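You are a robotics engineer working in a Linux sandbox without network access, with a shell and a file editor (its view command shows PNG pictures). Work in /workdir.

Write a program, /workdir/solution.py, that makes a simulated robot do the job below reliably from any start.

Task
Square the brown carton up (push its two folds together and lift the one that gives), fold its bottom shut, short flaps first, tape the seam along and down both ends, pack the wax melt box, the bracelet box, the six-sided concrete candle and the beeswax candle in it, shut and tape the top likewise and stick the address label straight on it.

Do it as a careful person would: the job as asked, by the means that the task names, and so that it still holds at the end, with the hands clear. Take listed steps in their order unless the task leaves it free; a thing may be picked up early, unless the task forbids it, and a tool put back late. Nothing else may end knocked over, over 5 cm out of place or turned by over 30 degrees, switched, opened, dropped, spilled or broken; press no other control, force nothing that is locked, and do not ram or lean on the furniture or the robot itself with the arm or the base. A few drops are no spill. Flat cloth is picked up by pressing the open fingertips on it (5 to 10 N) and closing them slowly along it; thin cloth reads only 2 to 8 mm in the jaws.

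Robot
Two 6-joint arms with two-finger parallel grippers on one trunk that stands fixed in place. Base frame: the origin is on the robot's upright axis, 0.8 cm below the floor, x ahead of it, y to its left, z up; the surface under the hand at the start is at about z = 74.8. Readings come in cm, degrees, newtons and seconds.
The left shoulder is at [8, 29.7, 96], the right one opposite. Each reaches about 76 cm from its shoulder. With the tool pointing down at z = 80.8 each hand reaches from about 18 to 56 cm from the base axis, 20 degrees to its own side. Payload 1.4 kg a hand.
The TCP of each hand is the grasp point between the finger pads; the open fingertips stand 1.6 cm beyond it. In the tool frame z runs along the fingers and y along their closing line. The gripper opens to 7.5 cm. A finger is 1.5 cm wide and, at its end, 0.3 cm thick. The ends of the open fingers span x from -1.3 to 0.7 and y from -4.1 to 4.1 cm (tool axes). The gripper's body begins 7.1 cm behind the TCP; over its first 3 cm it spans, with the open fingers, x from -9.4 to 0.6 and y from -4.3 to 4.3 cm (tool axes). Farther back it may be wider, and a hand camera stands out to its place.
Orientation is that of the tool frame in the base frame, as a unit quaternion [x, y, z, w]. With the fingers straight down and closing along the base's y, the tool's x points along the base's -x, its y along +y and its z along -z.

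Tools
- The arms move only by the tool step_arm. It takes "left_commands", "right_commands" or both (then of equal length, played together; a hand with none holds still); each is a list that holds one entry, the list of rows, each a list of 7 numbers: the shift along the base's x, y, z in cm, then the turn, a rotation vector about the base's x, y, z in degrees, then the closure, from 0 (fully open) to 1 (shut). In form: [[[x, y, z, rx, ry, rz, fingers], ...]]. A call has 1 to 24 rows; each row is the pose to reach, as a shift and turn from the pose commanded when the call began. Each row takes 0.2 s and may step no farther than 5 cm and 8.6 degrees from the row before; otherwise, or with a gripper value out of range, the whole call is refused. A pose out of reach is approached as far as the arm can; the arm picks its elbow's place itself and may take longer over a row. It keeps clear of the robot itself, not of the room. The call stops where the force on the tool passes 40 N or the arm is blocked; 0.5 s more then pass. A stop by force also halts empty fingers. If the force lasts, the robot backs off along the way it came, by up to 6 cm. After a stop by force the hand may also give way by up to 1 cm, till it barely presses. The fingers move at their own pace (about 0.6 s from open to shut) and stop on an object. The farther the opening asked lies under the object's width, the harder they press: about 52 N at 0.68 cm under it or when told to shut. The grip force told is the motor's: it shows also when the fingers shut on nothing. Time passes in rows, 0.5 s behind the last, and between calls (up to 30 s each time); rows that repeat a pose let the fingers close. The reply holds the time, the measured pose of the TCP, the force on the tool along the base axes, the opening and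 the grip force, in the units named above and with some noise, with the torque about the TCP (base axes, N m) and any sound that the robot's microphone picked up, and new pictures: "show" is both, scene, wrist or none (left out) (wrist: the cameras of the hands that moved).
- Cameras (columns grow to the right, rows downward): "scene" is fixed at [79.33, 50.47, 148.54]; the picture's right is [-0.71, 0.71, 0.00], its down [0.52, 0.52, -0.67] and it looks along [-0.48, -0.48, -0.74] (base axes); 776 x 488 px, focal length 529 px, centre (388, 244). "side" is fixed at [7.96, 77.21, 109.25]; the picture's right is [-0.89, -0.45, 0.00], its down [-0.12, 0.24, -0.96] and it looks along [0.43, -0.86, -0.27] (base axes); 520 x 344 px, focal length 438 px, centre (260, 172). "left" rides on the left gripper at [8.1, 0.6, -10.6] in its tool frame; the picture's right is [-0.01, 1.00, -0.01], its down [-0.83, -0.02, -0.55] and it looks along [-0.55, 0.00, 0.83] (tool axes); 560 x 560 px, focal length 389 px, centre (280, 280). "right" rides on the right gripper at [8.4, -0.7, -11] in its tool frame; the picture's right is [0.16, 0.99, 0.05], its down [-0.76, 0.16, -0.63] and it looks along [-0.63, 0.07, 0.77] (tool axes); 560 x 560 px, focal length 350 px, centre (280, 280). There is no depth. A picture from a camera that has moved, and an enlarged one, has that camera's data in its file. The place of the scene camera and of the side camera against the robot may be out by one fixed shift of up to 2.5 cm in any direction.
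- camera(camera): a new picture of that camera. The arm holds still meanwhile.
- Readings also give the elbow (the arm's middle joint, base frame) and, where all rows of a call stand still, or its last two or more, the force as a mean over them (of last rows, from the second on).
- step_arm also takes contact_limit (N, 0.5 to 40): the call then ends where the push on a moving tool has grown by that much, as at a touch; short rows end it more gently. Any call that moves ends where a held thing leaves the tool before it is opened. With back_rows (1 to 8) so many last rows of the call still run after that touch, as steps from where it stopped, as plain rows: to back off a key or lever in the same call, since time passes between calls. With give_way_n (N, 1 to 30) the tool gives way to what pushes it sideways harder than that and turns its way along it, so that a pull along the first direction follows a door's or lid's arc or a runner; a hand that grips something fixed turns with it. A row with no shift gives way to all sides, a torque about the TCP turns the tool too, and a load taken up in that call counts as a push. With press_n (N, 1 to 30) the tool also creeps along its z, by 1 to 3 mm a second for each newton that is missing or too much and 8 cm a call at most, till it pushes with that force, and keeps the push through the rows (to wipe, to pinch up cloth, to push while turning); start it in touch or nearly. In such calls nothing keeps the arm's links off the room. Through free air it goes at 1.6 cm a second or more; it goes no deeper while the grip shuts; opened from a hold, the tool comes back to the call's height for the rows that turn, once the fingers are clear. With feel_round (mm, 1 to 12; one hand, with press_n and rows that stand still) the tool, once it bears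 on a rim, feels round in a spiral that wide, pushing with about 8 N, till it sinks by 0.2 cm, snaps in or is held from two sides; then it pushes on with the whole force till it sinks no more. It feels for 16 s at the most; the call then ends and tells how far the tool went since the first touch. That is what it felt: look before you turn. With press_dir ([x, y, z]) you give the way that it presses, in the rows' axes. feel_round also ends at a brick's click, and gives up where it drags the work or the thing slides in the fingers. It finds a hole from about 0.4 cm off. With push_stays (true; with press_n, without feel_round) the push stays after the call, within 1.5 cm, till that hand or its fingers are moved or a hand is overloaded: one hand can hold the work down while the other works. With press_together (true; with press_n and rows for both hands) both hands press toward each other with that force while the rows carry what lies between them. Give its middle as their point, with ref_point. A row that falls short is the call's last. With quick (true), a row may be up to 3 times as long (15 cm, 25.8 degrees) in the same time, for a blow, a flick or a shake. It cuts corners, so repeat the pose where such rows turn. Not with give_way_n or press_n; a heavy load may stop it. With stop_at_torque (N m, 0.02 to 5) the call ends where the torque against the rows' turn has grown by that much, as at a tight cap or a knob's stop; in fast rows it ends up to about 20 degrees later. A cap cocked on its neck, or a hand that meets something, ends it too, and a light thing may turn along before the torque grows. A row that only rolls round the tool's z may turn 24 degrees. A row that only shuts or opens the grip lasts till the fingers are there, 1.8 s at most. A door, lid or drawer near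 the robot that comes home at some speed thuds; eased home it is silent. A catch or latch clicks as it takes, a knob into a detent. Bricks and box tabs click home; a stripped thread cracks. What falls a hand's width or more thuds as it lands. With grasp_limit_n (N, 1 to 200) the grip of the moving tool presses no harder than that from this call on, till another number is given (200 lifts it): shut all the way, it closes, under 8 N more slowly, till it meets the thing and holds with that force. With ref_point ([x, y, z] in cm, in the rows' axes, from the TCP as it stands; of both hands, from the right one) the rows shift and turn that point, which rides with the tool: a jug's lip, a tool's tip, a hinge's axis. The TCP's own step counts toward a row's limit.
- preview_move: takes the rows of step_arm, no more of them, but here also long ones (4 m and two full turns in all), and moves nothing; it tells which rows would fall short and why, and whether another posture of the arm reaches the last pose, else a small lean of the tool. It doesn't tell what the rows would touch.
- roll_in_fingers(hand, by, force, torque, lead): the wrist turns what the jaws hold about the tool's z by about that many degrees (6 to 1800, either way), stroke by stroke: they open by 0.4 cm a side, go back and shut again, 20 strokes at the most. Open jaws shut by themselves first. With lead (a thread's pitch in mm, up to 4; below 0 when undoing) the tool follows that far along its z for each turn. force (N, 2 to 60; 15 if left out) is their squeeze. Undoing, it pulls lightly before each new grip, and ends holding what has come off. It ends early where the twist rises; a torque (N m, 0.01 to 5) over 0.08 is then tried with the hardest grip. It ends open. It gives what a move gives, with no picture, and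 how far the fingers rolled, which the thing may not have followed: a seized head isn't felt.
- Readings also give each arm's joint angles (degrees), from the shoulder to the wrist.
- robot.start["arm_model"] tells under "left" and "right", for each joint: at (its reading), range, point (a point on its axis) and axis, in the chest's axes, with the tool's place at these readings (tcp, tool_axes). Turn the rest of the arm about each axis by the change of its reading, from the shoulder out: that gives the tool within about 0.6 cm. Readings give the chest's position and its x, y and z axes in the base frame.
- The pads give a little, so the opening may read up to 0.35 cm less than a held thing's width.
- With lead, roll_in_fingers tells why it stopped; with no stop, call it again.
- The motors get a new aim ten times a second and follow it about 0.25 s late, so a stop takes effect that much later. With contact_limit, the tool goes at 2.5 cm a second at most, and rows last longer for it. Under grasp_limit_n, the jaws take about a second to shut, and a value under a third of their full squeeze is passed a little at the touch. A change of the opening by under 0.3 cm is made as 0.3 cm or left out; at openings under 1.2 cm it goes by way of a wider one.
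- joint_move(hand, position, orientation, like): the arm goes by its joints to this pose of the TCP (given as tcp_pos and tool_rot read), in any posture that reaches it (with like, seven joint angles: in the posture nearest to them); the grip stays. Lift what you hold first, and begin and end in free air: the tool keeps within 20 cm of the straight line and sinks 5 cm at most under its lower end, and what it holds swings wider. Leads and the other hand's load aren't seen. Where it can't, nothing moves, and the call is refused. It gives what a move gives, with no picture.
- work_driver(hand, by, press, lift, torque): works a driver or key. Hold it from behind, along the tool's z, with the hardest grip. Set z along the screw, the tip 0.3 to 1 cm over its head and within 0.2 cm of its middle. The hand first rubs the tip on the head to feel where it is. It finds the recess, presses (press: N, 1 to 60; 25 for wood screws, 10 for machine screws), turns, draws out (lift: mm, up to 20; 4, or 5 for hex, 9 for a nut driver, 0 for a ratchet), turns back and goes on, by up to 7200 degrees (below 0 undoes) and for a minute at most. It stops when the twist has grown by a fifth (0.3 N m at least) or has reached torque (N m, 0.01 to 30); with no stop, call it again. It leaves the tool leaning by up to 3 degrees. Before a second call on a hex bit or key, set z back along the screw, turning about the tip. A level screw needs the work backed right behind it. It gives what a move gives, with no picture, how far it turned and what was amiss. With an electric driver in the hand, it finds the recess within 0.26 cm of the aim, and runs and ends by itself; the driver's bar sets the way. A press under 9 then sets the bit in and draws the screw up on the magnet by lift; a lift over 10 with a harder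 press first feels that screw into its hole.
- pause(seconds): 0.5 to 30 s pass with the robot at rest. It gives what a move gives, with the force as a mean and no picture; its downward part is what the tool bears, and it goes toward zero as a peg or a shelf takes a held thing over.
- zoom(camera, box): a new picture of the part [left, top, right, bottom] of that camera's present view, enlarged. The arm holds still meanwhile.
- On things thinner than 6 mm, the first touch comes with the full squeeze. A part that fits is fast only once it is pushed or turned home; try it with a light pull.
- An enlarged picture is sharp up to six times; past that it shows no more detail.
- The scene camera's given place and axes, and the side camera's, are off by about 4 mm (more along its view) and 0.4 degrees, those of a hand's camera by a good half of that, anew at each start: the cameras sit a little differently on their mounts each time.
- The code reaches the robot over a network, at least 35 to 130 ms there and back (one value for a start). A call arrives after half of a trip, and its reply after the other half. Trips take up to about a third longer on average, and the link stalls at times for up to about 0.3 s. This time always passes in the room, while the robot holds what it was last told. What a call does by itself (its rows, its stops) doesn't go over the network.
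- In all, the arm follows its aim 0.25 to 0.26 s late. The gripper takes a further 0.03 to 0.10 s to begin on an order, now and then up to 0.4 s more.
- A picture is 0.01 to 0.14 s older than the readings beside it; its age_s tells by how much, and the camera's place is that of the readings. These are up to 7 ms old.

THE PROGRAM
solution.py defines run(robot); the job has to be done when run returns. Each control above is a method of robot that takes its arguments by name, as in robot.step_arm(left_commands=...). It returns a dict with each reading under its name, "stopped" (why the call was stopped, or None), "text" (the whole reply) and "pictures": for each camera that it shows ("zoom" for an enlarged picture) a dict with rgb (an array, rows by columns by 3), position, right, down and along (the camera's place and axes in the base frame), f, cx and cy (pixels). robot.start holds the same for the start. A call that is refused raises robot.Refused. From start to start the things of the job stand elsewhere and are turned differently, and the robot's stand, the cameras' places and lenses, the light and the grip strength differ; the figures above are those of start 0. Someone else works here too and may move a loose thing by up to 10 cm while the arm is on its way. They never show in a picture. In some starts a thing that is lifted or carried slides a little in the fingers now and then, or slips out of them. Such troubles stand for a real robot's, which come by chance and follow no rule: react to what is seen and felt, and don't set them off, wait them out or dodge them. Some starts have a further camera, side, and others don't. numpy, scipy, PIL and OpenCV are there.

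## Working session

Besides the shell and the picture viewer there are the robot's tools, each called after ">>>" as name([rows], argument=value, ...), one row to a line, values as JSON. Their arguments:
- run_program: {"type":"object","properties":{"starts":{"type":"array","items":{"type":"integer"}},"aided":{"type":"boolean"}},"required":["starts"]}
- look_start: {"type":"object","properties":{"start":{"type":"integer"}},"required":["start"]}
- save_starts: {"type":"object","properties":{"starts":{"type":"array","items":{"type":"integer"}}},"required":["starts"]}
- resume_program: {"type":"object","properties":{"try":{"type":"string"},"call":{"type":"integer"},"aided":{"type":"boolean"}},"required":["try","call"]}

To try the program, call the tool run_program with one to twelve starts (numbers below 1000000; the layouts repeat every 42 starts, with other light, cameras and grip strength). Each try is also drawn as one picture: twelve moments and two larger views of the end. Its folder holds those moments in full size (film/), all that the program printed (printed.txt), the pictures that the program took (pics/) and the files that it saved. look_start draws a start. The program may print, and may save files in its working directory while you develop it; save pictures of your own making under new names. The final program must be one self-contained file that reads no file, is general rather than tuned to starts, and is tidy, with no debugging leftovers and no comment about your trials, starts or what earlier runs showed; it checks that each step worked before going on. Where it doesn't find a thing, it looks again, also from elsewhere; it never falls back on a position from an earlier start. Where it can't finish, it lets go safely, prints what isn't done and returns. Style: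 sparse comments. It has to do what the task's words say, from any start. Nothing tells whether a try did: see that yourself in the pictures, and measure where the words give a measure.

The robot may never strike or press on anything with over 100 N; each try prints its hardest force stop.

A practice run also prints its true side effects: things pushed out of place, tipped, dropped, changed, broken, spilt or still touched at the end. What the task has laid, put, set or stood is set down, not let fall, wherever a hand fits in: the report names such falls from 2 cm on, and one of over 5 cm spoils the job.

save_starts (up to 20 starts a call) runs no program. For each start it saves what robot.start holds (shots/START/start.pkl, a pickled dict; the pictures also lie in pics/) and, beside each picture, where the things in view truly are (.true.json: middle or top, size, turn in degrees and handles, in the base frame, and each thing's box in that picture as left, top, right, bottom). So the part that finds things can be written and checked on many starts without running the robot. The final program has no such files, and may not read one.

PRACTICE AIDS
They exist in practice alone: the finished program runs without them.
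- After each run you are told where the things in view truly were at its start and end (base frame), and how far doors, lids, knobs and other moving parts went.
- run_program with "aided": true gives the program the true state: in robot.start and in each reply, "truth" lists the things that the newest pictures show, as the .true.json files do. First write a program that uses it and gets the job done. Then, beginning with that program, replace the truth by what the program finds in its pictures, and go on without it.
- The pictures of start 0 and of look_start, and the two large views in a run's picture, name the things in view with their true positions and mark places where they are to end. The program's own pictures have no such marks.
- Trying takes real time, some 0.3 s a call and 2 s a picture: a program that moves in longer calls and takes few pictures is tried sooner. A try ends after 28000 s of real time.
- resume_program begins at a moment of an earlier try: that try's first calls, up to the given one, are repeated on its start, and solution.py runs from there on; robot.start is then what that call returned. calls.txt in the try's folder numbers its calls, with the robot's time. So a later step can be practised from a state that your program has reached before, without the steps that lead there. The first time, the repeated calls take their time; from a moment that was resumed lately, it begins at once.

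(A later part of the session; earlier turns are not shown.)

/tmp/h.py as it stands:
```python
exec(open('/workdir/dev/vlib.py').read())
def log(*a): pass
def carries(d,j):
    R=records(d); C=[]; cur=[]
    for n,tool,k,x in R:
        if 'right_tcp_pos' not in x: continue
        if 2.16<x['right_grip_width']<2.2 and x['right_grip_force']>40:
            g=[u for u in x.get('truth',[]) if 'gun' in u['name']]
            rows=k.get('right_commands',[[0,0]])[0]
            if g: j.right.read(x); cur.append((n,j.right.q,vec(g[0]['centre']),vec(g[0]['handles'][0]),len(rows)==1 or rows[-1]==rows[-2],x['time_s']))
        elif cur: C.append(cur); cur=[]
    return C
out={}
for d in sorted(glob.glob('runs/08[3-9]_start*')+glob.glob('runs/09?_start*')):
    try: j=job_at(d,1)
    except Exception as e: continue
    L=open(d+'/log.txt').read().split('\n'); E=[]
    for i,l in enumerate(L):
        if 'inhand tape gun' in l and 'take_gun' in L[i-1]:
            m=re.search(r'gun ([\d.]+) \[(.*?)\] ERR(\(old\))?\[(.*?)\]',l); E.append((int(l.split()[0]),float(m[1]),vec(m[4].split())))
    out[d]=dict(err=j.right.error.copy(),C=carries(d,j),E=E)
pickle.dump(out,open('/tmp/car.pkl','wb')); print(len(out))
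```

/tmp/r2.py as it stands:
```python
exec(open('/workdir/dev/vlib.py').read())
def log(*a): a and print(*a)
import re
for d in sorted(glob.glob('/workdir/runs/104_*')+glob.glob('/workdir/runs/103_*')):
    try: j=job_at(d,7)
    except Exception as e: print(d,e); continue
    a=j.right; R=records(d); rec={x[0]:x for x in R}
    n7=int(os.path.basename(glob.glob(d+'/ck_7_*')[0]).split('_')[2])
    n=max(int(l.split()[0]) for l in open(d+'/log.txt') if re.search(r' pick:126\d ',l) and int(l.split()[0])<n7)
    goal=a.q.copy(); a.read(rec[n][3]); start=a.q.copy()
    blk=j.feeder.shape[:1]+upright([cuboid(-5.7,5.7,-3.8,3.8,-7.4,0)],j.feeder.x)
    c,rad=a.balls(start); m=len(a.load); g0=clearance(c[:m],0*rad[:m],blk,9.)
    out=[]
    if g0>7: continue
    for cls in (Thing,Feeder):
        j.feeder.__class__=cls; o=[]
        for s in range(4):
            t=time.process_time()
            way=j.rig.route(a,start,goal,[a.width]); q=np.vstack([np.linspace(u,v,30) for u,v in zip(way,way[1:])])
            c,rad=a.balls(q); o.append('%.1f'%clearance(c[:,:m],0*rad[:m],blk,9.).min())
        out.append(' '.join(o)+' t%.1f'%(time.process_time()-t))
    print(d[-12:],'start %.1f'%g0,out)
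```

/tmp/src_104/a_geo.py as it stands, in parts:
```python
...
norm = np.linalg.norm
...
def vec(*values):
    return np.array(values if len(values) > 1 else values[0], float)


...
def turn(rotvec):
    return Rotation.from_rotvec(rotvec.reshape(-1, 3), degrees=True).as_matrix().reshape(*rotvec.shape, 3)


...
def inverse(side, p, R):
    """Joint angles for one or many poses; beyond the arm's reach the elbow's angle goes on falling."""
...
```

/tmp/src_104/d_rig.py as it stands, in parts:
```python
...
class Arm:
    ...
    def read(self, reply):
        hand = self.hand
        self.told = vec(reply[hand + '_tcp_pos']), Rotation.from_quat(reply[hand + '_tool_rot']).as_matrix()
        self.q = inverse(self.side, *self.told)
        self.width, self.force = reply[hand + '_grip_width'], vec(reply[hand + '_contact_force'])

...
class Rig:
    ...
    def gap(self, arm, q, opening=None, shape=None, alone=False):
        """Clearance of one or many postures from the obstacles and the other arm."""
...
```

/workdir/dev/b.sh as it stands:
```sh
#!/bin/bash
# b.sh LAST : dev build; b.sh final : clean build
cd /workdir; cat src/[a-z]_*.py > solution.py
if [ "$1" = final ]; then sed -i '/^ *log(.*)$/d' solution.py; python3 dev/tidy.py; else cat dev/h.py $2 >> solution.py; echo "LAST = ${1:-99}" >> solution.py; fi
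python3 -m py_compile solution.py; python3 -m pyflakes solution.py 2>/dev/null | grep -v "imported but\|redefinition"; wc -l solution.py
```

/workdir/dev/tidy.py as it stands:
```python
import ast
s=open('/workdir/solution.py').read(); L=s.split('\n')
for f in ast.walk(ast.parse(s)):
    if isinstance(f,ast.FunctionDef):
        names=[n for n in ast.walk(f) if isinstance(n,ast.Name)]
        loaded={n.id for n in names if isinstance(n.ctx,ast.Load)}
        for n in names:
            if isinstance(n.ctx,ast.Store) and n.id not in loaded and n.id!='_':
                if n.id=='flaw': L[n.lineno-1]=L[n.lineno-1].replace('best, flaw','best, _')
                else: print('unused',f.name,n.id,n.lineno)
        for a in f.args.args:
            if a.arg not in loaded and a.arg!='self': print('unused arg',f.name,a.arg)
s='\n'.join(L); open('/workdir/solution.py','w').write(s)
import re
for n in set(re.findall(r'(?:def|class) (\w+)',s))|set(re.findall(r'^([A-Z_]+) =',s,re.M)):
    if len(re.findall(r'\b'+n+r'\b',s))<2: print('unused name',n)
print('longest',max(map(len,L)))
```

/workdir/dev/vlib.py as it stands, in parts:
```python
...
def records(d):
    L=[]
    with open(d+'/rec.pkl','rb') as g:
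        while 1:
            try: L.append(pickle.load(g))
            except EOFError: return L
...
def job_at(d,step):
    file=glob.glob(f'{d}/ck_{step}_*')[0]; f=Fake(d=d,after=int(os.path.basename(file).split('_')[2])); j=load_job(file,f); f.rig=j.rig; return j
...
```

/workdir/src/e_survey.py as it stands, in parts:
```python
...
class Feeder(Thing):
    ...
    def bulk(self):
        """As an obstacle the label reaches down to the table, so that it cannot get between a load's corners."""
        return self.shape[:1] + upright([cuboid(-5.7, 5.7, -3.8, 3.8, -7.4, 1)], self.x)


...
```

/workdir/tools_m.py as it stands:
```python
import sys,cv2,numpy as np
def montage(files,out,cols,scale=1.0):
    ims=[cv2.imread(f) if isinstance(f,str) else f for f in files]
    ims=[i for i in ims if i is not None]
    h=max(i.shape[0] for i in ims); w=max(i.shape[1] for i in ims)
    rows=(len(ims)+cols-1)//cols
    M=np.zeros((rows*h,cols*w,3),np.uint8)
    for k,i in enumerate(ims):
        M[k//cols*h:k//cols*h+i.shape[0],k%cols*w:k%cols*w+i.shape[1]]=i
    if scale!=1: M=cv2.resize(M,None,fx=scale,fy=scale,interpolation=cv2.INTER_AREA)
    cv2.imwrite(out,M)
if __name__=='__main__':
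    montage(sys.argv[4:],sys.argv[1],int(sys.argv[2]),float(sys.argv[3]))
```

```bash
cd /workdir && grep -n "clearance(" src/*.py | cut -c1-170; sed -i 's/blk,9)/blk,9.)/g' /tmp/r2.py && sed -i '2i def log(*a): a and print(*a)' /tmp/r2.py && python3 /tmp/r2.py
```

```text
src/b_vis.py:48:def clearance(centres, radii, shape, most=4.):
src/d_rig.py:203:        gap = np.minimum(clearance(centres[..., :-6, :], radii[:-6], shape),
src/d_rig.py:204:                         clearance(centres[..., :-6, :], radii[:-6] + self.body_margin, self.BODY))
src/e_survey.py:215:        rivals = [other for other in self.things if other not in (thing, carton) and clearance(middle[None], 0, other.shape) < .5]
src/g_carton.py:116:        cost = cost + 2 * lack(self.inset(points).min(1), 2.5) + lack(clearance(points + Z, 0, others), 3)
103_start153 start 2.8 ['2.8 2.8 2.8 2.8 t3.1', '2.8 2.8 2.8 2.8 t1.6']
103_start181 start 4.1 ['4.1 4.1 4.1 4.1 t0.3', '4.1 4.1 4.1 4.1 t0.3']
103_start182 start 2.9 ['2.9 2.9 2.9 2.9 t0.9', '2.9 2.9 2.9 2.9 t0.9']
103_start183 start 1.9 ['1.9 1.8 1.9 1.9 t5.3', '1.8 1.8 1.8 1.8 t4.6']
103_start185 start 4.0 ['4.0 4.0 4.0 4.0 t0.6', '4.0 4.0 4.0 4.0 t0.5']
103_start186 start 4.6 ['4.6 4.6 4.6 4.6 t0.7', '4.6 4.6 4.6 4.6 t1.7']
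103_start188 start 5.8 ['4.4 5.8 5.8 5.8 t0.5', '4.9 5.0 5.8 5.8 t0.3']
tight route 1.6371670536539238 [[-0.11  2.04]] 8
103_start189 start 1.9 ['1.9 1.9 1.7 1.9 t1.1', '1.8 1.9 1.9 1.9 t0.8']
103_start190 start 2.5 ['2.5 2.5 2.4 2.4 t1.9', '2.5 2.3 2.5 2.5 t2.7']
103_start191 start 5.2 ['5.2 4.7 5.1 5.2 t0.7', '4.6 5.1 5.1 5.2 t1.1']
104_start192 start 5.8 ['5.8 5.8 5.8 5.8 t0.4', '5.8 5.8 5.8 5.8 t0.2']
104_start193 start 6.9 ['4.7 6.1 5.4 4.6 t2.2', '6.9 5.4 6.3 6.6 t1.5']
104_start194 start 1.8 ['1.8 1.8 1.8 1.8 t1.6', '1.7 1.8 1.8 1.8 t3.8']
104_start195 start 3.1 ['3.1 3.1 3.1 3.1 t4.4', '3.1 3.1 3.1 3.1 t2.4']
104_start196 start 5.7 ['5.6 5.4 5.3 4.5 t1.4', '5.6 5.3 5.4 5.3 t1.8']
104_start197 start 3.9 ['3.9 3.8 3.9 3.8 t1.1', '3.9 3.9 3.9 3.8 t1.6']
104_start198 start 4.5 ['4.5 4.5 4.3 4.5 t2.2', '4.5 4.5 4.5 4.5 t2.8']
104_start199 start 6.1 ['5.0 4.8 4.4 4.7 t2.1', '6.1 5.9 5.8 5.9 t1.8']
104_start200 start 4.7 ['4.5 4.6 4.5 4.6 t4.5', '4.6 4.6 4.6 4.6 t2.6']
104_start202 start 3.8 ['3.7 3.7 3.8 3.7 t0.8', '3.8 3.8 3.8 3.7 t0.7']
```

```bash
cd /workdir && cat > /tmp/r3.py <<'E'
exec(open('/workdir/dev/vlib.py').read())
d='/workdir/runs/104_start194'
j=job_at(d,7); R=records(d); a=j.right
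rec={x[0]:x for x in R}
p,Rm=a.order[:2]
for n in (259,258):
    r=vec(rec[n][2]['right_commands'][0])[-1]; p=p-r[:3]; Rm=turn(r[3:6]).T@Rm
rows=vec(rec[258][2]['right_commands'][0])
q0=inverse(a.side,p,Rm); q1=inverse(a.side,p+rows[6,:3],turn(rows[6,3:6])@Rm)
print('order',p,'told',rec[255][3]['right_tcp_pos'])
w=vec(1,1,1,.6,.6,.4); L=norm((q1-q0)*w); print('L',L)
for cls in (Thing,Feeder):
    j.feeder.__class__=cls
    for N in (3+int(L/3),40):
        q=np.linspace(q0,q1,N); g=j.rig.gap(a,q); need=np.minimum(g[0]+.1*norm((q-q0)*w,axis=1),3)-.5
        print(cls.__name__,N,'gap',g[:12].round(1),'short %.2f'%(need-g).max())
E
python3 /tmp/r3.py
```

```text
order [ 38.63 -33.03  83.62] told [38.36, -32.11, 82.65]
L 28.281949434375804
Thing 12 gap [-0.8 -1.  -0.3  0.6  1.1  1.5  1.8  2.6  3.2  3.8  4.   4. ] short -0.01
Thing 40 gap [-0.8 -1.1 -1.2 -1.  -0.9 -0.8 -0.6 -0.3 -0.   0.3  0.5  0.6] short 0.06
Feeder 12 gap [-0.8 -1.9 -1.3 -0.4  0.1  0.5  0.8  1.6  2.6  3.6  4.   4. ] short 0.85
Feeder 40 gap [-0.8 -1.4 -1.9 -2.  -1.9 -1.7 -1.6 -1.3 -1.  -0.7 -0.5 -0.3] short 0.88
```

```bash
cd /workdir && sed -i 's/cuboid(-5.7, 5.7, -3.8, 3.8, -7.4, 1)\]/cuboid(-5.7, 5.7, -3.8, 3.8, -7.4, 2.5)]/' src/e_survey.py && sed -i 's/"""As an obstacle the label reaches down to the table, so that it cannot get between a load.s corners."""/"""As an obstacle the label is a tall block, so that it cannot get between the corners of a load."""/' src/e_survey.py && grep -n "class Feeder" -A10 src/e_survey.py && python3 /tmp/r3.py && python3 /tmp/r2.py
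```

```text
103:class Feeder(Thing):
104-    def __init__(self, level):
105-        super().__init__('label', feeder_shape, (0, 0, level + 7.5, 0), (1.5, 1.5, .2, 6), range(-96, 97, 12))
106-
107-    @property
108-    def bulk(self):
109-        """As an obstacle the label is a tall block, so that it cannot get between the corners of a load."""
110-        return self.shape[:1] + upright([cuboid(-5.7, 5.7, -3.8, 3.8, -7.4, 2.5)], self.x)
111-
112-
113-class Bench:
order [ 38.63 -33.03  83.62] told [38.36, -32.11, 82.65]
L 28.281949434375804
Thing 12 gap [-0.8 -1.  -0.3  0.6  1.1  1.5  1.8  2.6  3.2  3.8  4.   4. ] short -0.01
Thing 40 gap [-0.8 -1.1 -1.2 -1.  -0.9 -0.8 -0.6 -0.3 -0.   0.3  0.5  0.6] short 0.06
Feeder 12 gap [-0.8 -2.7 -2.7 -1.7 -1.4 -0.9 -0.5  0.1  1.1  2.2  3.3  4. ] short 1.85
Feeder 40 gap [-0.8 -1.4 -1.9 -2.4 -3.  -3.1 -2.9 -2.7 -2.5 -2.2 -2.  -1.6] short 2.08
103_start153 start 2.8 ['2.8 2.8 2.8 2.8 t2.9', '2.8 2.8 2.8 2.8 t1.4']
103_start181 start 4.1 ['4.1 4.1 4.1 4.1 t0.2', '4.1 4.1 4.1 4.1 t0.3']
103_start182 start 2.9 ['2.9 2.9 2.9 2.9 t0.7', '2.9 2.9 2.9 2.9 t0.8']
103_start183 start 1.9 ['1.9 1.8 1.9 1.9 t4.9', '1.9 1.9 1.9 1.9 t3.7']
103_start185 start 4.0 ['4.0 4.0 4.0 4.0 t0.6', '4.0 4.0 4.0 4.0 t0.5']
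103_start186 start 4.6 ['4.6 4.6 4.6 4.6 t0.7', '4.6 4.6 4.6 4.6 t1.6']
103_start188 start 5.8 ['4.4 5.8 5.8 5.8 t0.5', '4.9 5.0 5.8 5.8 t0.4']
tight route 1.6371670536539238 [[-0.11  2.04]] 8
103_start189 start 1.9 ['1.9 1.9 1.7 1.9 t1.0', '1.8 1.9 1.9 1.9 t0.8']
103_start190 start 2.5 ['2.5 2.5 2.4 2.4 t1.9', '2.5 2.4 2.5 2.4 t2.6']
103_start191 start 5.2 ['5.2 4.7 5.1 5.2 t0.7', '4.6 5.1 5.1 5.2 t0.9']
104_start192 start 5.8 ['5.8 5.8 5.8 5.8 t0.3', '5.8 5.8 5.8 5.8 t0.2']
104_start193 start 6.9 ['4.7 6.1 5.4 4.6 t2.2', '6.9 6.3 6.9 6.6 t1.6']
tight route 0.7636877054453559 [[-0.23  2.18]] 8
104_start194 start 1.8 ['1.8 1.8 1.8 1.8 t1.6', '1.8 1.8 1.8 1.8 t2.3']
104_start195 start 3.1 ['3.1 3.1 3.1 3.1 t4.7', '3.1 3.1 3.1 3.1 t2.1']
104_start196 start 5.7 ['5.6 5.4 5.3 4.5 t1.5', '5.7 5.4 5.3 5.7 t2.2']
104_start197 start 3.9 ['3.9 3.8 3.9 3.8 t1.1', '3.9 3.9 3.9 3.9 t2.0']
104_start198 start 4.5 ['4.5 4.5 4.3 4.5 t2.3', '4.5 4.5 4.5 4.5 t2.9']
104_start199 start 6.1 ['5.0 4.8 4.4 4.7 t2.2', '6.0 6.1 5.9 5.9 t2.1']
104_start200 start 4.7 ['4.5 4.6 4.5 4.6 t4.6', '4.6 4.6 4.7 4.6 t2.9']
104_start202 start 3.8 ['3.7 3.7 3.8 3.7 t0.8', '3.8 3.8 3.8 3.8 t1.2']
```

```bash
cd /workdir && dev/f.sh 104 202 588 615 170; sed -n 1,40p src/i_pack.py
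```

```text
588 == 15 label
591 see label 0.7 [65.72 -39.24 82.35 6.1] ERR[-0.1 -0. 0.2] 0
591 label 0.20821198068592922 -25.0 12.0 -1.0 3.4 [19. 13. 27. 17. 7. 19.] [4. 4. 4. 0.86 4. 4.]
593 take_label:2325 R[57.3 -37.2 82.4] F[-2 0 5] w1.99 m13 C[42.5,5.9,80.1] y35 B-,-,90,- T90,90,90,90 
594 settle:1211 R[57.8 -37.2 82.9] F[-1 1 -4] w1.99 m14 C[42.5,5.9,80.1] y35 B-,-,90,- T90,90,90,90 
595 take_label:2327 R[61.8 -38.6 83.4] F[-5 2 6] w1.99 m20 C[42.5,5.9,80.1] y35 B-,-,90,- T90,90,90,90 
596 take_label:2328 R[61.8 -38.5 82.9] F[1 0 2] m20 C[42.5,5.9,80.1] y35 B-,-,90,- T90,90,90,90 
597 take_label:2330 R[61.9 -38.5 83.4] F[0 1 3] w1.99 m20 C[42.5,5.9,80.1] y35 B-,-,90,- T90,90,90,90 
598 take_label:2331 R[58. -37. 82.6] F[3 0 -6] w1.99 m14 C[42.5,5.9,80.1] y35 B-,-,90,- T90,90,90,90 
598 !!TROUBLE the label is not in the fingers
599 withdraw:2418 R[55.2 -35.9 89.5] F[4 0 -5] w1.99 m15 C[42.5,5.9,80.1] y35 B-,-,90,- T90,90,90,90 
604 watch 0.45 [46.7 -0.6 74.8 35.6 89.7 90. 90. 90. 90. 90.] ERR[-0.2 -0.3 0.3] 1 C[42.5,5.9,80.1] y35 B90,-,90,- T90,90,90,90
607 see label 0.67 [65.67 -39.35 82.35 5.95] ERR[-0.1 -0.2 0.1] -0
607 label 0.5713502817555887 30.0 22.0 1.0 2.8 [29. 26. 27. 26. 21. 28.] [4. 4. 4. 0.93 3.52 4.]
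609 take_label:2325 R[58.6 -43.9 83.2] F[-3 2 4] w2.50 m26 C[42.5,5.9,80.1] y35 B90,-,90,- T90,90,90,90 
610 settle:1211 R[58.5 -43.5 83.] F[5 -4 -1] w2.50 m26 C[42.5,5.9,80.1] y35 B90,-,90,- T90,90,90,90 
611 settle:1211 R[58.5 -43.5 82.9] F[7 -6 -2] w2.50 m26 C[42.5,5.9,80.1] y35 B90,-,90,- T90,90,90,90 
612 settle:1211 R[58.5 -43.5 83.2] F[6 -6 -4] w2.50 m26 C[42.5,5.9,80.1] y35 B90,-,90,- T90,90,90,90 
613 take_label:2327 R[61.3 -41. 82.4] F[-9 4 4] w2.50 m29 C[42.5,5.9,80.1] y35 B90,-,90,- T90,90,90,90 
614 take_label:2328 R[61.5 -41.1 82.9] F[5 -6 2] w0.12 m29 C[42.5,5.9,80.1] y35 B90,-,90,- T90,90,90,90 
615 take_label:2333 R[60.9 -41.6 84.5] F[7 -4 -5] w0.04 m28 C[42.5,5.9,80.1] y35 B90,-,90,- T90,90,90,90 


# ---------------------------------------------------------------- packing and labelling

FLOOR, OVER_FLAPS = 2 * BOARD, TALL + FLAP + 2
SPREAD_FLAP = ((12, 0, 5.5), (0, 0, 5.5), (-20, 2, 5.5), (-45, 4, 5.3), (-70, 5, 5), (-95, 6, 4.5), (-110, 7, 4.3))
LABEL_SPOT = vec(-1, -3.1, 0)
LABEL_IN_JAWS = .01


def canted(good, grasp, rotvec):
    """The grasp as it sets the good down on one edge, which keeps the wrist off the long flaps."""
    S = turn(rotvec)
    return grasp._replace(point=dot(S, grasp.point[..., None, :]) + good.width / 2 * sin(norm(rotvec, axis=-1))[..., None] * Z,
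                          R=S @ grasp.R)


def pinch_label(azimuth, dip, flip):
    """Level jaws on the free end of the label, at the corner that they come from."""
    z = toward(azimuth) * cos(dip)[..., None] - np.multiply.outer(sin(dip), Z)
    point = -5.6 * X - np.multiply.outer(np.clip(azimuth / 13, -2.6, 2.6), Y)
    return Aim(point, frame(z, np.multiply.outer(flip, Z)), by=ZERO)


def lay_label(azimuth, flip, top, height):
    """The label's far end comes to the carton first, and both its sides are level."""
    level = pinch_label(azimuth, 0 * azimuth, flip)
    return level._replace(point=level.point + LABEL_SPOT + np.multiply.outer(top + height, Z),
                          R=turn(np.multiply.outer(6.5 * height, Y)) @ level.R)


def press_label(top, R, x, z, down=0.):
    return Aim(LABEL_SPOT + vec(x, 0, top + z), R, 1, -down * Z)


class Packer(Taper):
    def packing_site(self):
        sites = self.sites(range(36, 52), range(-4, 13), range(40, 86, 5))
        aims = {arm: [push_short_flap(arm.side, TALL, *stage) for stage in ((-110, 0, 4.3, -1), (-85, 0, 9.5), (100, 0, 4.3))]
                for arm in self.rig.arms}
```

```bash
cd /workdir && dev/b.sh final && wc solution.py && python3 -m py_compile solution.py && grep -n "log(\|miss(\|truth\|open(\|DEV\|pickle" solution.py; grep -n "#" solution.py | grep -v "^.*# ------"; python3 -m pyflakes solution.py 2>&1 | head; cp solution.py /tmp/final_105.py; sed -n 1,30p solution.py
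```

```text
unused arg pillar_parts _
unused arg see views
longest 133
2471 solution.py
  2471  14849 121458 solution.py
245:    r, g, b = cv2.split(cv2.GaussianBlur(np.log(rgb.astype(np.float32) + 12), (0, 0), .8))
523:# How far the truth may lie from the readings: joint zeros, TCP shift, base tilt, camera shift, camera turn.
853:        cost = norm(q - arm.q, axis=1) / 70 + (4 * np.log(far / distance)) ** 2 + ((steep - slope) / 20) ** 2
1599:    def break_open(self, attempt):
1678:                self.break_open(attempt)
152:# A shape is a list of convex prisms, each given as its two rings of corners.
523:# How far the truth may lie from the readings: joint zeros, TCP shift, base tilt, camera shift, camera turn.
1742:            if abs(found.x - rough.x)[[LEFT_FLAP, RIGHT_FLAP]].max() > 30:  # the cameras were fitted to a wrong flap
1898:# Roller along the seam and above the top, the gun's pitch, push outward and downward, the gun's yaw.
1989:        grasp = self.in_hand(gun, grasp)  # the push on the far end may have twisted it in the fingers
python3.13: No module named pyflakes
"""Sets up, packs, tapes and labels a folding carton with two arms. Units: cm, degrees, N."""
import re
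from collections import namedtuple
from contextlib import suppress
from functools import partial

import cv2
import numpy as np
from scipy.optimize import least_squares
from scipy.sparse.csgraph import shortest_path
from scipy.spatial import KDTree
from scipy.spatial.distance import cdist
from scipy.spatial.transform import Rotation

X, Y, Z = np.eye(3)
ZERO = np.zeros(3)
norm = np.linalg.norm


class Failed(Exception):
    """A step did not work out."""


# ---------------------------------------------------------------- geometry

def vec(*values):
    return np.array(values if len(values) > 1 else values[0], float)


def unit(v):
```

>>> run_program(starts=[204,205,206,208,209,210,211,212,213,214,215,216], aided=false)

```text
start 204: the program ran to its end; ended at 1323 s after 641 calls; force stops 0; side effects: none; picture: runs/105_start204/film.png
truly, at the start (base frame, cm): brown carton middle [44.1, 18.0, 73.8], turned -76.0 degrees; wax melt box middle [41.7, 43.5, 74.9], turned -75.0 degrees; brown carton inside top [39.5, 16.9, 81.5], turned -76.0 degrees; bracelet box middle [53.5, 41.5, 75.1], turned -7.0 degrees; six-sided concrete candle middle [32.7, 32.3, 75.7], turned 97.0 degrees; beeswax candle middle [27.6, 46.6, 77.3], turned 133.0 degrees; address label middle [52.5, -38.5, 81.2], turned -104.0 degrees; brown carton back bottom flap middle [38.9, 1.3, 74.7], turned to 0.0 degrees (shut 90.0, open 0.0); brown carton front bottom flap middle [35.2, 15.8, 73.8], turned to 0.0 degrees (shut 90.0, open 0.0); brown carton left bottom flap middle [34.9, 18.8, 74.5], turned to 0.0 degrees (shut 90.0, open 0.0); brown carton back wall middle [47.8, 3.5, 74.7], turned to 178.0 degrees (shut 90.0, open 0.0); red tape gun middle [36.3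, -22.4, 76.5], turned 45.0 degrees; brown carton left wall middle [43.3, 21.0, 74.5], turned to 2.0 degrees (shut 90.0, open 0.0); brown carton left top flap middle [51.8, 23.1, 74.5], turned to 0.0 degrees (shut 90.0, open 0.0); brown carton back top flap middle [56.6, 5.7, 74.7], turned to 0.0 degrees (shut 90.0, open 0.0); brown carton front top flap middle [52.9, 20.3, 73.8], turned to 0.0 degrees (shut 90.0, open 0.0)
truly, at the end (base frame, cm): brown carton middle [43.2, 6.2, 79.1], turned 38.0 degrees; wax melt box middle [53.1, 3.4, 75.6], turned -141.0 degrees; brown carton inside top [48.0, 0.2, 74.4], turned 38.0 degrees; bracelet box middle [53.1, 3.5, 78.3], turned -143.0 degrees; six-sided concrete candle middle [42.5, -5.5, 76.4], turned 127.0 degrees; beeswax candle middle [45.8, 0.6, 77.8], turned 161.0 degrees; address label middle [48.3, -3.2, 84.6], turned -52.0 degrees; red tape gun middle [35.5, -23.6, 76.5], turned 36.0 degrees; label feeder middle [55.0, -39.1, 77.4], turned -104.0 degrees; brown carton left wall middle [39.5, -6.5, 79.1], turned to 90.5 degrees (shut 90.0, open 0.0); brown carton left top flap middle [42.6, -4.1, 84.1], turned to 90.0 degrees (shut 90.0, open 0.0)
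truly, parts that move: brown carton back bottom flap turns from 90 (shut) to 0 (open) degrees: 0 at the start, -12.8 to 90.9 on the way, 90 at the end; brown carton front bottom flap turns from 90 (shut) to 0 (open) degrees: 0 at the start, -8.1 to 90.7 on the way, 90 at the end; brown carton left bottom flap turns from 90 (shut) to 0 (open) degrees: 0 at the start, 0 to 154.1 on the way, 89.7 at the end; brown carton back wall turns from 90 (shut) to 0 (open) degrees: 178 at the start, 45 to 178 on the way, 89.5 at the end; brown carton left wall turns from 90 (shut) to 0 (open) degrees: 2 at the start, 2 to 135 on the way, 90.5 at the end; brown carton left top flap turns from 90 (shut) to 0 (open) degrees: 0 at the start, -109.6 to 97.7 on the way, 90 at the end; brown carton back top flap turns from 90 (shut) to 0 (open) degrees: 0 at the start, -8 to 90.3 on the way, 90.3 at the end; brown carton front top flap turns from 90 (shut) to 0 (open) degrees: 0 at the start, -3.3 to 90.3 on the way, 90.2 at the end
The carton is packed, taped and labelled.

start 205: the program ran to its end; ended at 779 s after 381 calls; force stops 6, the hardest at 68 N; side effects: parcel tape gun is still touched; picture: runs/105_start205/film.png
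truly, at the start (base frame, cm): brown carton middle [40.6, 17.0, 74.3], turned -68.0 degrees; wax melt box middle [55.2, 40.1, 75.3], turned -46.0 degrees; brown carton inside top [36.2, 15.2, 81.9], turned -68.0 degrees; bracelet box middle [62.7, 21.3, 75.5], turned -123.0 degrees; six-sided concrete candle middle [34.0, 37.9, 76.3], turned -145.0 degrees; beeswax candle middle [58.6, 55.0, 78.0], turned 22.0 degrees; address label middle [48.4, -36.8, 81.6], turned -90.0 degrees; brown carton back bottom flap middle [37.8, -0.3, 75.2], turned to 0.0 degrees (shut 90.0, open 0.0); brown carton right bottom flap middle [39.3, -3.0, 74.5], turned to -0.0 degrees (shut 90.0, open 0.0); brown carton front bottom flap middle [32.2, 13.6, 74.3], turned to 0.0 degrees (shut 90.0, open 0.0); brown carton left bottom flap middle [31.4, 16.5, 74.9], turned to 0.0 degrees (shut 90.0, open 0.0); brown carton back wall middle [46.3, 3.1, 75.2], turned to 178.0 degrees (shut 90.0, open 0.0); brown carton right wall middle [47.4, 0.3, 74.5], turned to 2.0 degrees (shut 90.0, open 0.0); brown carton left wall middle [39.5, 19.8, 74.9], turned to 2.0 degrees (shut 90.0, open 0.0); brown carton left top flap middle [47.6, 23.1, 74.9], turned to 0.0 degrees (shut 90.0, open 0.0); brown carton front top flap middle [49.1, 20.5, 74.3], turned to 0.0 degrees (shut 90.0, open 0.0)
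truly, at the end (base frame, cm): brown carton middle [43.2, -4.2, 87.0], turned -121.0 degrees; wax melt box middle [55.2, 40.1, 75.3], turned -46.0 degrees; brown carton inside top [49.8, -8.2, 91.7], turned -121.0 degrees; bracelet box middle [35.7, 57.1, 75.5], turned -45.0 degrees; six-sided concrete candle middle [34.0, 37.9, 76.3], turned -145.0 degrees; beeswax candle middle [47.5, 49.5, 78.0], turned 30.0 degrees; address label middle [48.4, -36.8, 81.6], turned -90.0 degrees; red tape gun middle [31.6, -43.1, 98.7], turned -31.0 degrees; brown carton right wall middle [44.2, -17.4, 87.0], turned to 89.1 degrees (shut 90.0, open 0.0); label feeder middle [51.0, -36.8, 77.8], turned -90.0 degrees; brown carton right bottom flap middle [46.2, -14.2, 91.6], turned to 93.7 degrees (shut 90.0, open 0.0); brown carton right top flap middle [44.2, -17.4, 78.2], turned to -0.2 degrees (shut 90.0, open 0.0); brown carton front bottom flap middle [46.5, -6.2, 92.2], turned to 90.6 degrees (shut 90.0, open 0.0); brown carton back bottom flap middle [53.0, -10.4, 92.3], turned to 89.7 degrees (shut 90.0, open 0.0); brown carton back wall middle [56.2, -12.3, 87.0], turned to 90.9 degrees (shut 90.0, open 0.0)
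truly, parts that move: brown carton back bottom flap turns from 90 (shut) to 0 (open) degrees: 0 at the start, -11.8 to 91 on the way, 89.7 at the end; brown carton right bottom flap turns from 90 (shut) to 0 (open) degrees: -0 at the start, -0 to 155.1 on the way, 93.7 at the end; brown carton front bottom flap turns from 90 (shut) to 0 (open) degrees: 0 at the start, -7.9 to 90.7 on the way, 90.6 at the end; brown carton left bottom flap turns from 90 (shut) to 0 (open) degrees: 0 at the start, 0 to 154 on the way, 95.5 at the end; brown carton back wall turns from 90 (shut) to 0 (open) degrees: 178 at the start, 48.8 to 178 on the way, 90.9 at the end; brown carton right wall turns from 90 (shut) to 0 (open) degrees: 2 at the start, 2 to 131.2 on the way, 89.1 at the end; brown carton left wall turns from 90 (shut) to 0 (open) degrees: 2 at the start, 2 to 131.2 on the way, 89.1 at the end; brown carton left top flap turns from 90 (shut) to 0 (open) degrees: 0 at the start, 0 to 1.6 on the way, 1.3 at the end
The hands may not be clear: stopped in row 4 (right hand): the force on the tool passed its limit at 54 N (the readings are from after the stop); the commanded pose is now the measured one
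Stopped because stopped in row 9 (right hand): the force on the tool passed its limit at 68 N (the readings are from after the stop); the commanded pose is now the measured one. Not done: taping the bottom, turning the carton over, opening its top, packing the goods, folding the short top flaps, folding the long top flaps, taking the tape gun again, taping the top, sticking the label on, smoothing the label down, putting the tape gun back

start 206: the program ran to its end; ended at 1278 s after 649 calls; force stops 0; side effects: none; picture: runs/105_start206/film.png
truly, at the start (base frame, cm): brown carton middle [34.7, 10.5, 74.2], turned -54.0 degrees; wax melt box middle [55.1, 21.5, 75.4], turned 33.0 degrees; brown carton inside top [30.9, 7.8, 81.9], turned -54.0 degrees; bracelet box middle [44.2, 42.7, 75.6], turned -75.0 degrees; six-sided concrete candle middle [32.8, 30.0, 76.1], turned -148.0 degrees; beeswax candle middle [28.0, 38.3, 77.6], turned -32.0 degrees; address label middle [37.7, -48.0, 81.6], turned -85.0 degrees; brown carton front bottom flap middle [27.3, 5.2, 74.2], turned to 0.0 degrees (shut 90.0, open 0.0); brown carton left bottom flap middle [25.9, 7.8, 74.9], turned to 0.0 degrees (shut 90.0, open 0.0); brown carton back bottom flap middle [36.1, -7.0, 75.1], turned to 0.0 degrees (shut 90.0, open 0.0); brown carton left wall middle [33.0, 13.0, 74.9], turned to 2.0 degrees (shut 90.0, open 0.0); brown carton left top flap middle [40.0, 18.1, 74.9], turned to 0.0 degrees (shut 90.0, open 0.0); brown carton back wall middle [43.5, -1.6, 75.1], turned to 178.0 degrees (shut 90.0, open 0.0); brown carton front top flap middle [42.1, 15.9, 74.2], turned to 0.0 degrees (shut 90.0, open 0.0); brown carton back top flap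 middle [50.9, 3.7, 75.1], turned to 0.0 degrees (shut 90.0, open 0.0); red tape gun middle [42.1, -29.2, 76.9], turned 30.0 degrees
truly, at the end (base frame, cm): brown carton middle [43.3, 5.5, 79.5], turned 33.0 degrees; wax melt box middle [53.0, 2.0, 76.1], turned 32.0 degrees; brown carton inside top [47.5, -0.9, 74.8], turned 33.0 degrees; bracelet box middle [53.1, 1.9, 79.0], turned 34.0 degrees; six-sided concrete candle middle [42.5, -6.8, 76.8], turned 180.0 degrees; beeswax candle middle [45.7, -0.9, 78.2], turned 1.0 degrees; address label middle [47.3, -4.0, 85.0], turned -55.0 degrees; label feeder middle [40.3, -47.8, 77.8], turned -85.0 degrees; red tape gun middle [42.5, -29.2, 76.9], turned 30.0 degrees; brown carton left wall middle [38.7, -6.7, 79.5], turned to 88.5 degrees (shut 90.0, open 0.0); brown carton left top flap middle [41.8, -4.5, 84.5], turned to 90.0 degrees (shut 90.0, open 0.0)
truly, parts that move: brown carton front bottom flap turns from 90 (shut) to 0 (open) degrees: 0 at the start, -1.5 to 90.5 on the way, 90 at the end; brown carton left bottom flap turns from 90 (shut) to 0 (open) degrees: 0 at the start, 0 to 147.8 on the way, 89.7 at the end; brown carton back bottom flap turns from 90 (shut) to 0 (open) degrees: 0 at the start, -12.9 to 90.7 on the way, 90 at the end; brown carton left wall turns from 90 (shut) to 0 (open) degrees: 2 at the start, 2 to 130.6 on the way, 88.5 at the end; brown carton left top flap turns from 90 (shut) to 0 (open) degrees: 0 at the start, -112.7 to 101.4 on the way, 90 at the end; brown carton back wall turns from 90 (shut) to 0 (open) degrees: 178 at the start, 49.4 to 178 on the way, 91.5 at the end; brown carton front top flap turns from 90 (shut) to 0 (open) degrees: 0 at the start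, -2 to 90.3 on the way, 90.2 at the end; brown carton back top flap turns from 90 (shut) to 0 (open) degrees: 0 at the start, -1.6 to 90.3 on the way, 90.3 at the end
The carton is packed, taped and labelled.

start 208: the program ran to its end; ended at 1252 s after 624 calls; force stops 0; side effects: none; picture: runs/105_start208/film.png
truly, at the start (base frame, cm): brown carton middle [47.9, 6.8, 74.9], turned -91.0 degrees; wax melt box middle [43.1, 26.3, 76.1], turned 83.0 degrees; brown carton inside top [43.2, 6.9, 82.6], turned -91.0 degrees; bracelet box middle [61.9, 44.2, 76.3], turned -95.0 degrees; six-sided concrete candle middle [36.7, 38.8, 76.8], turned 55.0 degrees; beeswax candle middle [44.2, 49.5, 78.4], turned -28.0 degrees; address label middle [65.0, -40.0, 82.2], turned -85.0 degrees; brown carton back bottom flap middle [38.5, -8.0, 75.8], turned to 0.0 degrees (shut 90.0, open 0.0); brown carton right bottom flap middle [38.9, -11.0, 75.2], turned to -0.0 degrees (shut 90.0, open 0.0); brown carton front bottom flap middle [38.8, 7.0, 74.9], turned to 0.0 degrees (shut 90.0, open 0.0); brown carton left bottom flap middle [39.2, 10.0, 75.5], turned to 0.0 degrees (shut 90.0, open 0.0); brown carton back wall middle [47.7, -8.2, 75.8], turned to 178.0 degrees (shut 90.0, open 0.0); brown carton right wall middle [47.6, -11.2, 75.2], turned to 2.0 degrees (shut 90.0, open 0.0); brown carton left wall middle [48.0, 9.8, 75.5], turned to 2.0 degrees (shut 90.0, open 0.0); brown carton back top flap middle [56.8, -8.3, 75.8], turned to 0.0 degrees (shut 90.0, open 0.0); brown carton left top flap middle [56.7, 9.7, 75.5], turned to 0.0 degrees (shut 90.0, open 0.0)
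truly, at the end (base frame, cm): brown carton middle [42.0, 5.8, 80.2], turned 34.0 degrees; wax melt box middle [51.7, 2.4, 76.8], turned 34.0 degrees; brown carton inside top [46.3, -0.6, 75.5], turned 34.0 degrees; bracelet box middle [51.5, 2.3, 79.7], turned 34.0 degrees; six-sided concrete candle middle [41.7, -6.2, 77.5], turned 63.0 degrees; beeswax candle middle [44.3, -0.1, 78.9], turned -100.0 degrees; address label middle [46.5, -4.0, 85.7], turned -56.0 degrees
truly, parts that move: brown carton back bottom flap turns from 90 (shut) to 0 (open) degrees: 0 at the start, -13.1 to 90.7 on the way, 90 at the end; brown carton right bottom flap turns from 90 (shut) to 0 (open) degrees: -0 at the start, -0 to 153.6 on the way, 89.7 at the end; brown carton front bottom flap turns from 90 (shut) to 0 (open) degrees: 0 at the start, -1.6 to 90.5 on the way, 90 at the end; brown carton left bottom flap turns from 90 (shut) to 0 (open) degrees: 0 at the start, 0 to 148.4 on the way, 89.7 at the end; brown carton back wall turns from 90 (shut) to 0 (open) degrees: 178 at the start, 48.7 to 178 on the way, 91.3 at the end; brown carton right wall turns from 90 (shut) to 0 (open) degrees: 2 at the start, 2 to 131.3 on the way, 88.7 at the end; brown carton left wall turns from 90 (shut) to 0 (open) degrees: 2 at the start, 2 to 131.3 on the way, 88.7 at the end; brown carton back top flap turns from 90 (shut) to 0 (open) degrees: 0 at the start, -1.8 to 90.3 on the way, 90.3 at the end
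The carton is packed, taped and labelled.

start 209: the program ran to its end; ended at 1225 s after 620 calls; force stops 0; side effects: none; picture: runs/105_start209/film.png
truly, at the start (base frame, cm): brown carton middle [44.2, 11.3, 74.6], turned -89.0 degrees; wax melt box middle [51.9, 39.9, 75.8], turned 97.0 degrees; brown carton inside top [39.5, 11.2, 82.3], turned -89.0 degrees; bracelet box middle [63.0, 33.4, 76.0], turned -134.0 degrees; six-sided concrete candle middle [38.9, 44.1, 76.6], turned -11.0 degrees; beeswax candle middle [44.0, 38.3, 78.3], turned -59.0 degrees; address label middle [60.4, -41.1, 81.9], turned -112.0 degrees; brown carton back bottom flap middle [35.4, -3.9, 75.5], turned to 0.0 degrees (shut 90.0, open 0.0); brown carton right bottom flap middle [35.9, -6.9, 74.9], turned to -0.0 degrees (shut 90.0, open 0.0); brown carton front bottom flap middle [35.1, 11.1, 74.6], turned to 0.0 degrees (shut 90.0, open 0.0); brown carton back wall middle [44.6, -3.7, 75.5], turned to 178.0 degrees (shut 90.0, open 0.0); brown carton left bottom flap middle [35.4, 14.1, 75.3], turned to 0.0 degrees (shut 90.0, open 0.0); brown carton right wall middle [44.6, -6.7, 74.9], turned to 2.0 degrees (shut 90.0, open 0.0); brown carton left wall middle [44.2, 14.3, 75.3], turned to 2.0 degrees (shut 90.0, open 0.0); brown carton back top flap middle [53.7, -3.5, 75.5], turned to 0.0 degrees (shut 90.0, open 0.0); brown carton right top flap middle [53.4, -6.5, 74.9], turned to -0.0 degrees (shut 90.0, open 0.0)
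truly, at the end (base frame, cm): brown carton middle [44.6, 4.0, 79.9], turned 39.0 degrees; wax melt box middle [54.5, 1.2, 76.5], turned -143.0 degrees; brown carton inside top [49.4, -2.0, 75.2], turned 39.0 degrees; bracelet box middle [54.3, 1.6, 79.3], turned -142.0 degrees; six-sided concrete candle middle [44.8, -7.6, 77.3], turned 8.0 degrees; beeswax candle middle [47.8, -1.4, 78.8], turned -31.0 degrees; address label middle [49.8, -5.3, 85.4], turned -51.0 degrees
truly, parts that move: brown carton back bottom flap turns from 90 (shut) to 0 (open) degrees: 0 at the start, -12.3 to 90.7 on the way, 90 at the end; brown carton right bottom flap turns from 90 (shut) to 0 (open) degrees: -0 at the start, -0 to 151 on the way, 89.7 at the end; brown carton front bottom flap turns from 90 (shut) to 0 (open) degrees: 0 at the start, -0.4 to 90.5 on the way, 90 at the end; brown carton back wall turns from 90 (shut) to 0 (open) degrees: 178 at the start, 46.2 to 178 on the way, 88.9 at the end; brown carton left bottom flap turns from 90 (shut) to 0 (open) degrees: 0 at the start, 0 to 151.5 on the way, 89.7 at the end; brown carton right wall turns from 90 (shut) to 0 (open) degrees: 2 at the start, 2 to 133.8 on the way, 91.1 at the end; brown carton left wall turns from 90 (shut) to 0 (open) degrees: 2 at the start, 2 to 133.8 on the way, 91.1 at the end; brown carton back top flap turns from 90 (shut) to 0 (open) degrees: 0 at the start, -7.3 to 90.3 on the way, 90.3 at the end
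The carton is packed, taped and labelled.

start 210: the program ran to its end; ended at 1274 s after 619 calls; force stops 0; side effects: none; picture: runs/105_start210/film.png
truly, at the start (base frame, cm): brown carton middle [42.5, 2.1, 75.0], turned -105.0 degrees; wax melt box middle [27.2, 27.2, 76.1], turned -126.0 degrees; brown carton inside top [37.9, 3.4, 82.6], turned -105.0 degrees; bracelet box middle [52.2, 29.0, 76.2], turned 141.0 degrees; six-sided concrete candle middle [38.9, 31.5, 77.0], turned 159.0 degrees; beeswax candle middle [33.1, 36.9, 78.6], turned -90.0 degrees; address label middle [43.3, -48.4, 82.3], turned -105.0 degrees; brown carton back bottom flap middle [29.7, -9.9, 75.9], turned to 0.0 degrees (shut 90.0, open 0.0); brown carton back wall middle [38.6, -12.3, 75.9], turned to 178.0 degrees (shut 90.0, open 0.0); brown carton left bottom flap middle [34.8, 7.3, 75.6], turned to 0.0 degrees (shut 90.0, open 0.0); brown carton front bottom flap middle [33.7, 4.5, 75.0], turned to 0.0 degrees (shut 90.0, open 0.0); brown carton left wall middle [43.3, 5.1, 75.6], turned to 2.0 degrees (shut 90.0, open 0.0); brown carton back top flap middle [47.4, -14.7, 75.9], turned to 0.0 degrees (shut 90.0, open 0.0); red tape gun middle [40.4, -32.9, 77.7], turned 29.0 degrees; brown carton front top flap middle [51.3, -0.2, 75.0], turned to 0.0 degrees (shut 90.0, open 0.0); brown carton left top flap middle [51.7, 2.8, 75.6], turned to 0.0 degrees (shut 90.0, open 0.0)
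truly, at the end (base frame, cm): brown carton middle [40.2, 9.1, 80.3], turned 42.0 degrees; wax melt box middle [49.8, 7.6, 76.8], turned 42.0 degrees; brown carton inside top [45.3, 3.3, 75.6], turned 42.0 degrees; bracelet box middle [50.1, 7.9, 79.5], turned -138.0 degrees; six-sided concrete candle middle [40.9, -2.5, 77.7], turned -169.0 degrees; beeswax candle middle [43.5, 3.9, 79.2], turned -57.0 degrees; address label middle [46.2, 0.2, 85.8], turned -47.0 degrees; red tape gun middle [39.7, -32.5, 77.7], turned 31.0 degrees; label feeder middle [45.8, -49.1, 78.5], turned -105.0 degrees; brown carton front top flap middle [42.8, 6.2, 85.6], turned to 90.2 degrees (shut 90.0, open 0.0); brown carton right top flap middle [50.5, 7.9, 85.2], turned to 89.9 degrees (shut 90.0, open 0.0)
truly, parts that move: brown carton back bottom flap turns from 90 (shut) to 0 (open) degrees: 0 at the start, -12.6 to 90.6 on the way, 90 at the end; brown carton back wall turns from 90 (shut) to 0 (open) degrees: 178 at the start, 45 to 178 on the way, 90.7 at the end; brown carton left bottom flap turns from 90 (shut) to 0 (open) degrees: 0 at the start, 0 to 149.5 on the way, 89.7 at the end; brown carton front bottom flap turns from 90 (shut) to 0 (open) degrees: 0 at the start, 0 to 90.6 on the way, 90 at the end; brown carton left wall turns from 90 (shut) to 0 (open) degrees: 2 at the start, 2 to 135 on the way, 89.3 at the end; brown carton back top flap turns from 90 (shut) to 0 (open) degrees: 0 at the start, -1.6 to 90.3 on the way, 90.2 at the end; brown carton front top flap turns from 90 (shut) to 0 (open) degrees: 0 at the start, -1.1 to 90.3 on the way, 90.2 at the end; brown carton left top flap turns from 90 (shut) to 0 (open) degrees: 0 at the start, -106.9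 to 97.1 on the way, 89.9 at the end
The carton is packed, taped and labelled.

start 211: the program ran to its end; ended at 1273 s after 622 calls; force stops 0; side effects: none; picture: runs/105_start211/film.png
truly, at the start (base frame, cm): brown carton middle [39.3, 11.7, 73.7], turned -92.0 degrees; wax melt box middle [46.1, 38.5, 74.8], turned -168.0 degrees; brown carton inside top [34.6, 11.9, 81.4], turned -92.0 degrees; bracelet box middle [60.2, 24.2, 75.0], turned -57.0 degrees; six-sided concrete candle middle [31.4, 34.4, 75.5], turned -82.0 degrees; beeswax candle middle [35.9, 46.3, 77.1], turned -26.0 degrees; address label middle [39.1, -45.5, 81.0], turned -99.0 degrees; brown carton back bottom flap middle [29.5, -2.9, 74.6], turned to 0.0 degrees (shut 90.0, open 0.0); brown carton back wall middle [38.6, -3.3, 74.6], turned to 178.0 degrees (shut 90.0, open 0.0); brown carton left bottom flap middle [30.7, 15.0, 74.3], turned to 0.0 degrees (shut 90.0, open 0.0); brown carton front bottom flap middle [30.2, 12.0, 73.7], turned to 0.0 degrees (shut 90.0, open 0.0); brown carton left wall middle [39.4, 14.7, 74.3], turned to 2.0 degrees (shut 90.0, open 0.0); brown carton back top flap middle [47.8, -3.7, 74.6], turned to 0.0 degrees (shut 90.0, open 0.0); brown carton left top flap middle [48.1, 14.3, 74.3], turned to 0.0 degrees (shut 90.0, open 0.0); brown carton front top flap middle [48.4, 11.3, 73.7], turned to 0.0 degrees (shut 90.0, open 0.0); red tape gun middle [34.0, -28.3, 76.4], turned 31.0 degrees
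truly, at the end (base frame, cm): brown carton middle [43.2, 5.6, 79.0], turned 35.0 degrees; wax melt box middle [52.5, 2.7, 75.5], turned 36.0 degrees; brown carton inside top [47.6, -0.7, 74.3], turned 35.0 degrees; bracelet box middle [52.5, 2.5, 78.3], turned 36.0 degrees; six-sided concrete candle middle [42.3, -6.4, 76.3], turned -115.0 degrees; beeswax candle middle [45.7, -0.4, 77.6], turned -2.0 degrees; address label middle [47.8, -3.9, 84.5], turned -54.0 degrees; label feeder middle [41.7, -46.0, 77.3], turned -99.0 degrees; red tape gun middle [34.2, -28.1, 76.4], turned 33.0 degrees; brown carton left wall middle [38.8, -6.8, 79.0], turned to 89.8 degrees (shut 90.0, open 0.0); brown carton left top flap middle [42.0, -4.6, 83.9], turned to 89.9 degrees (shut 90.0, open 0.0)
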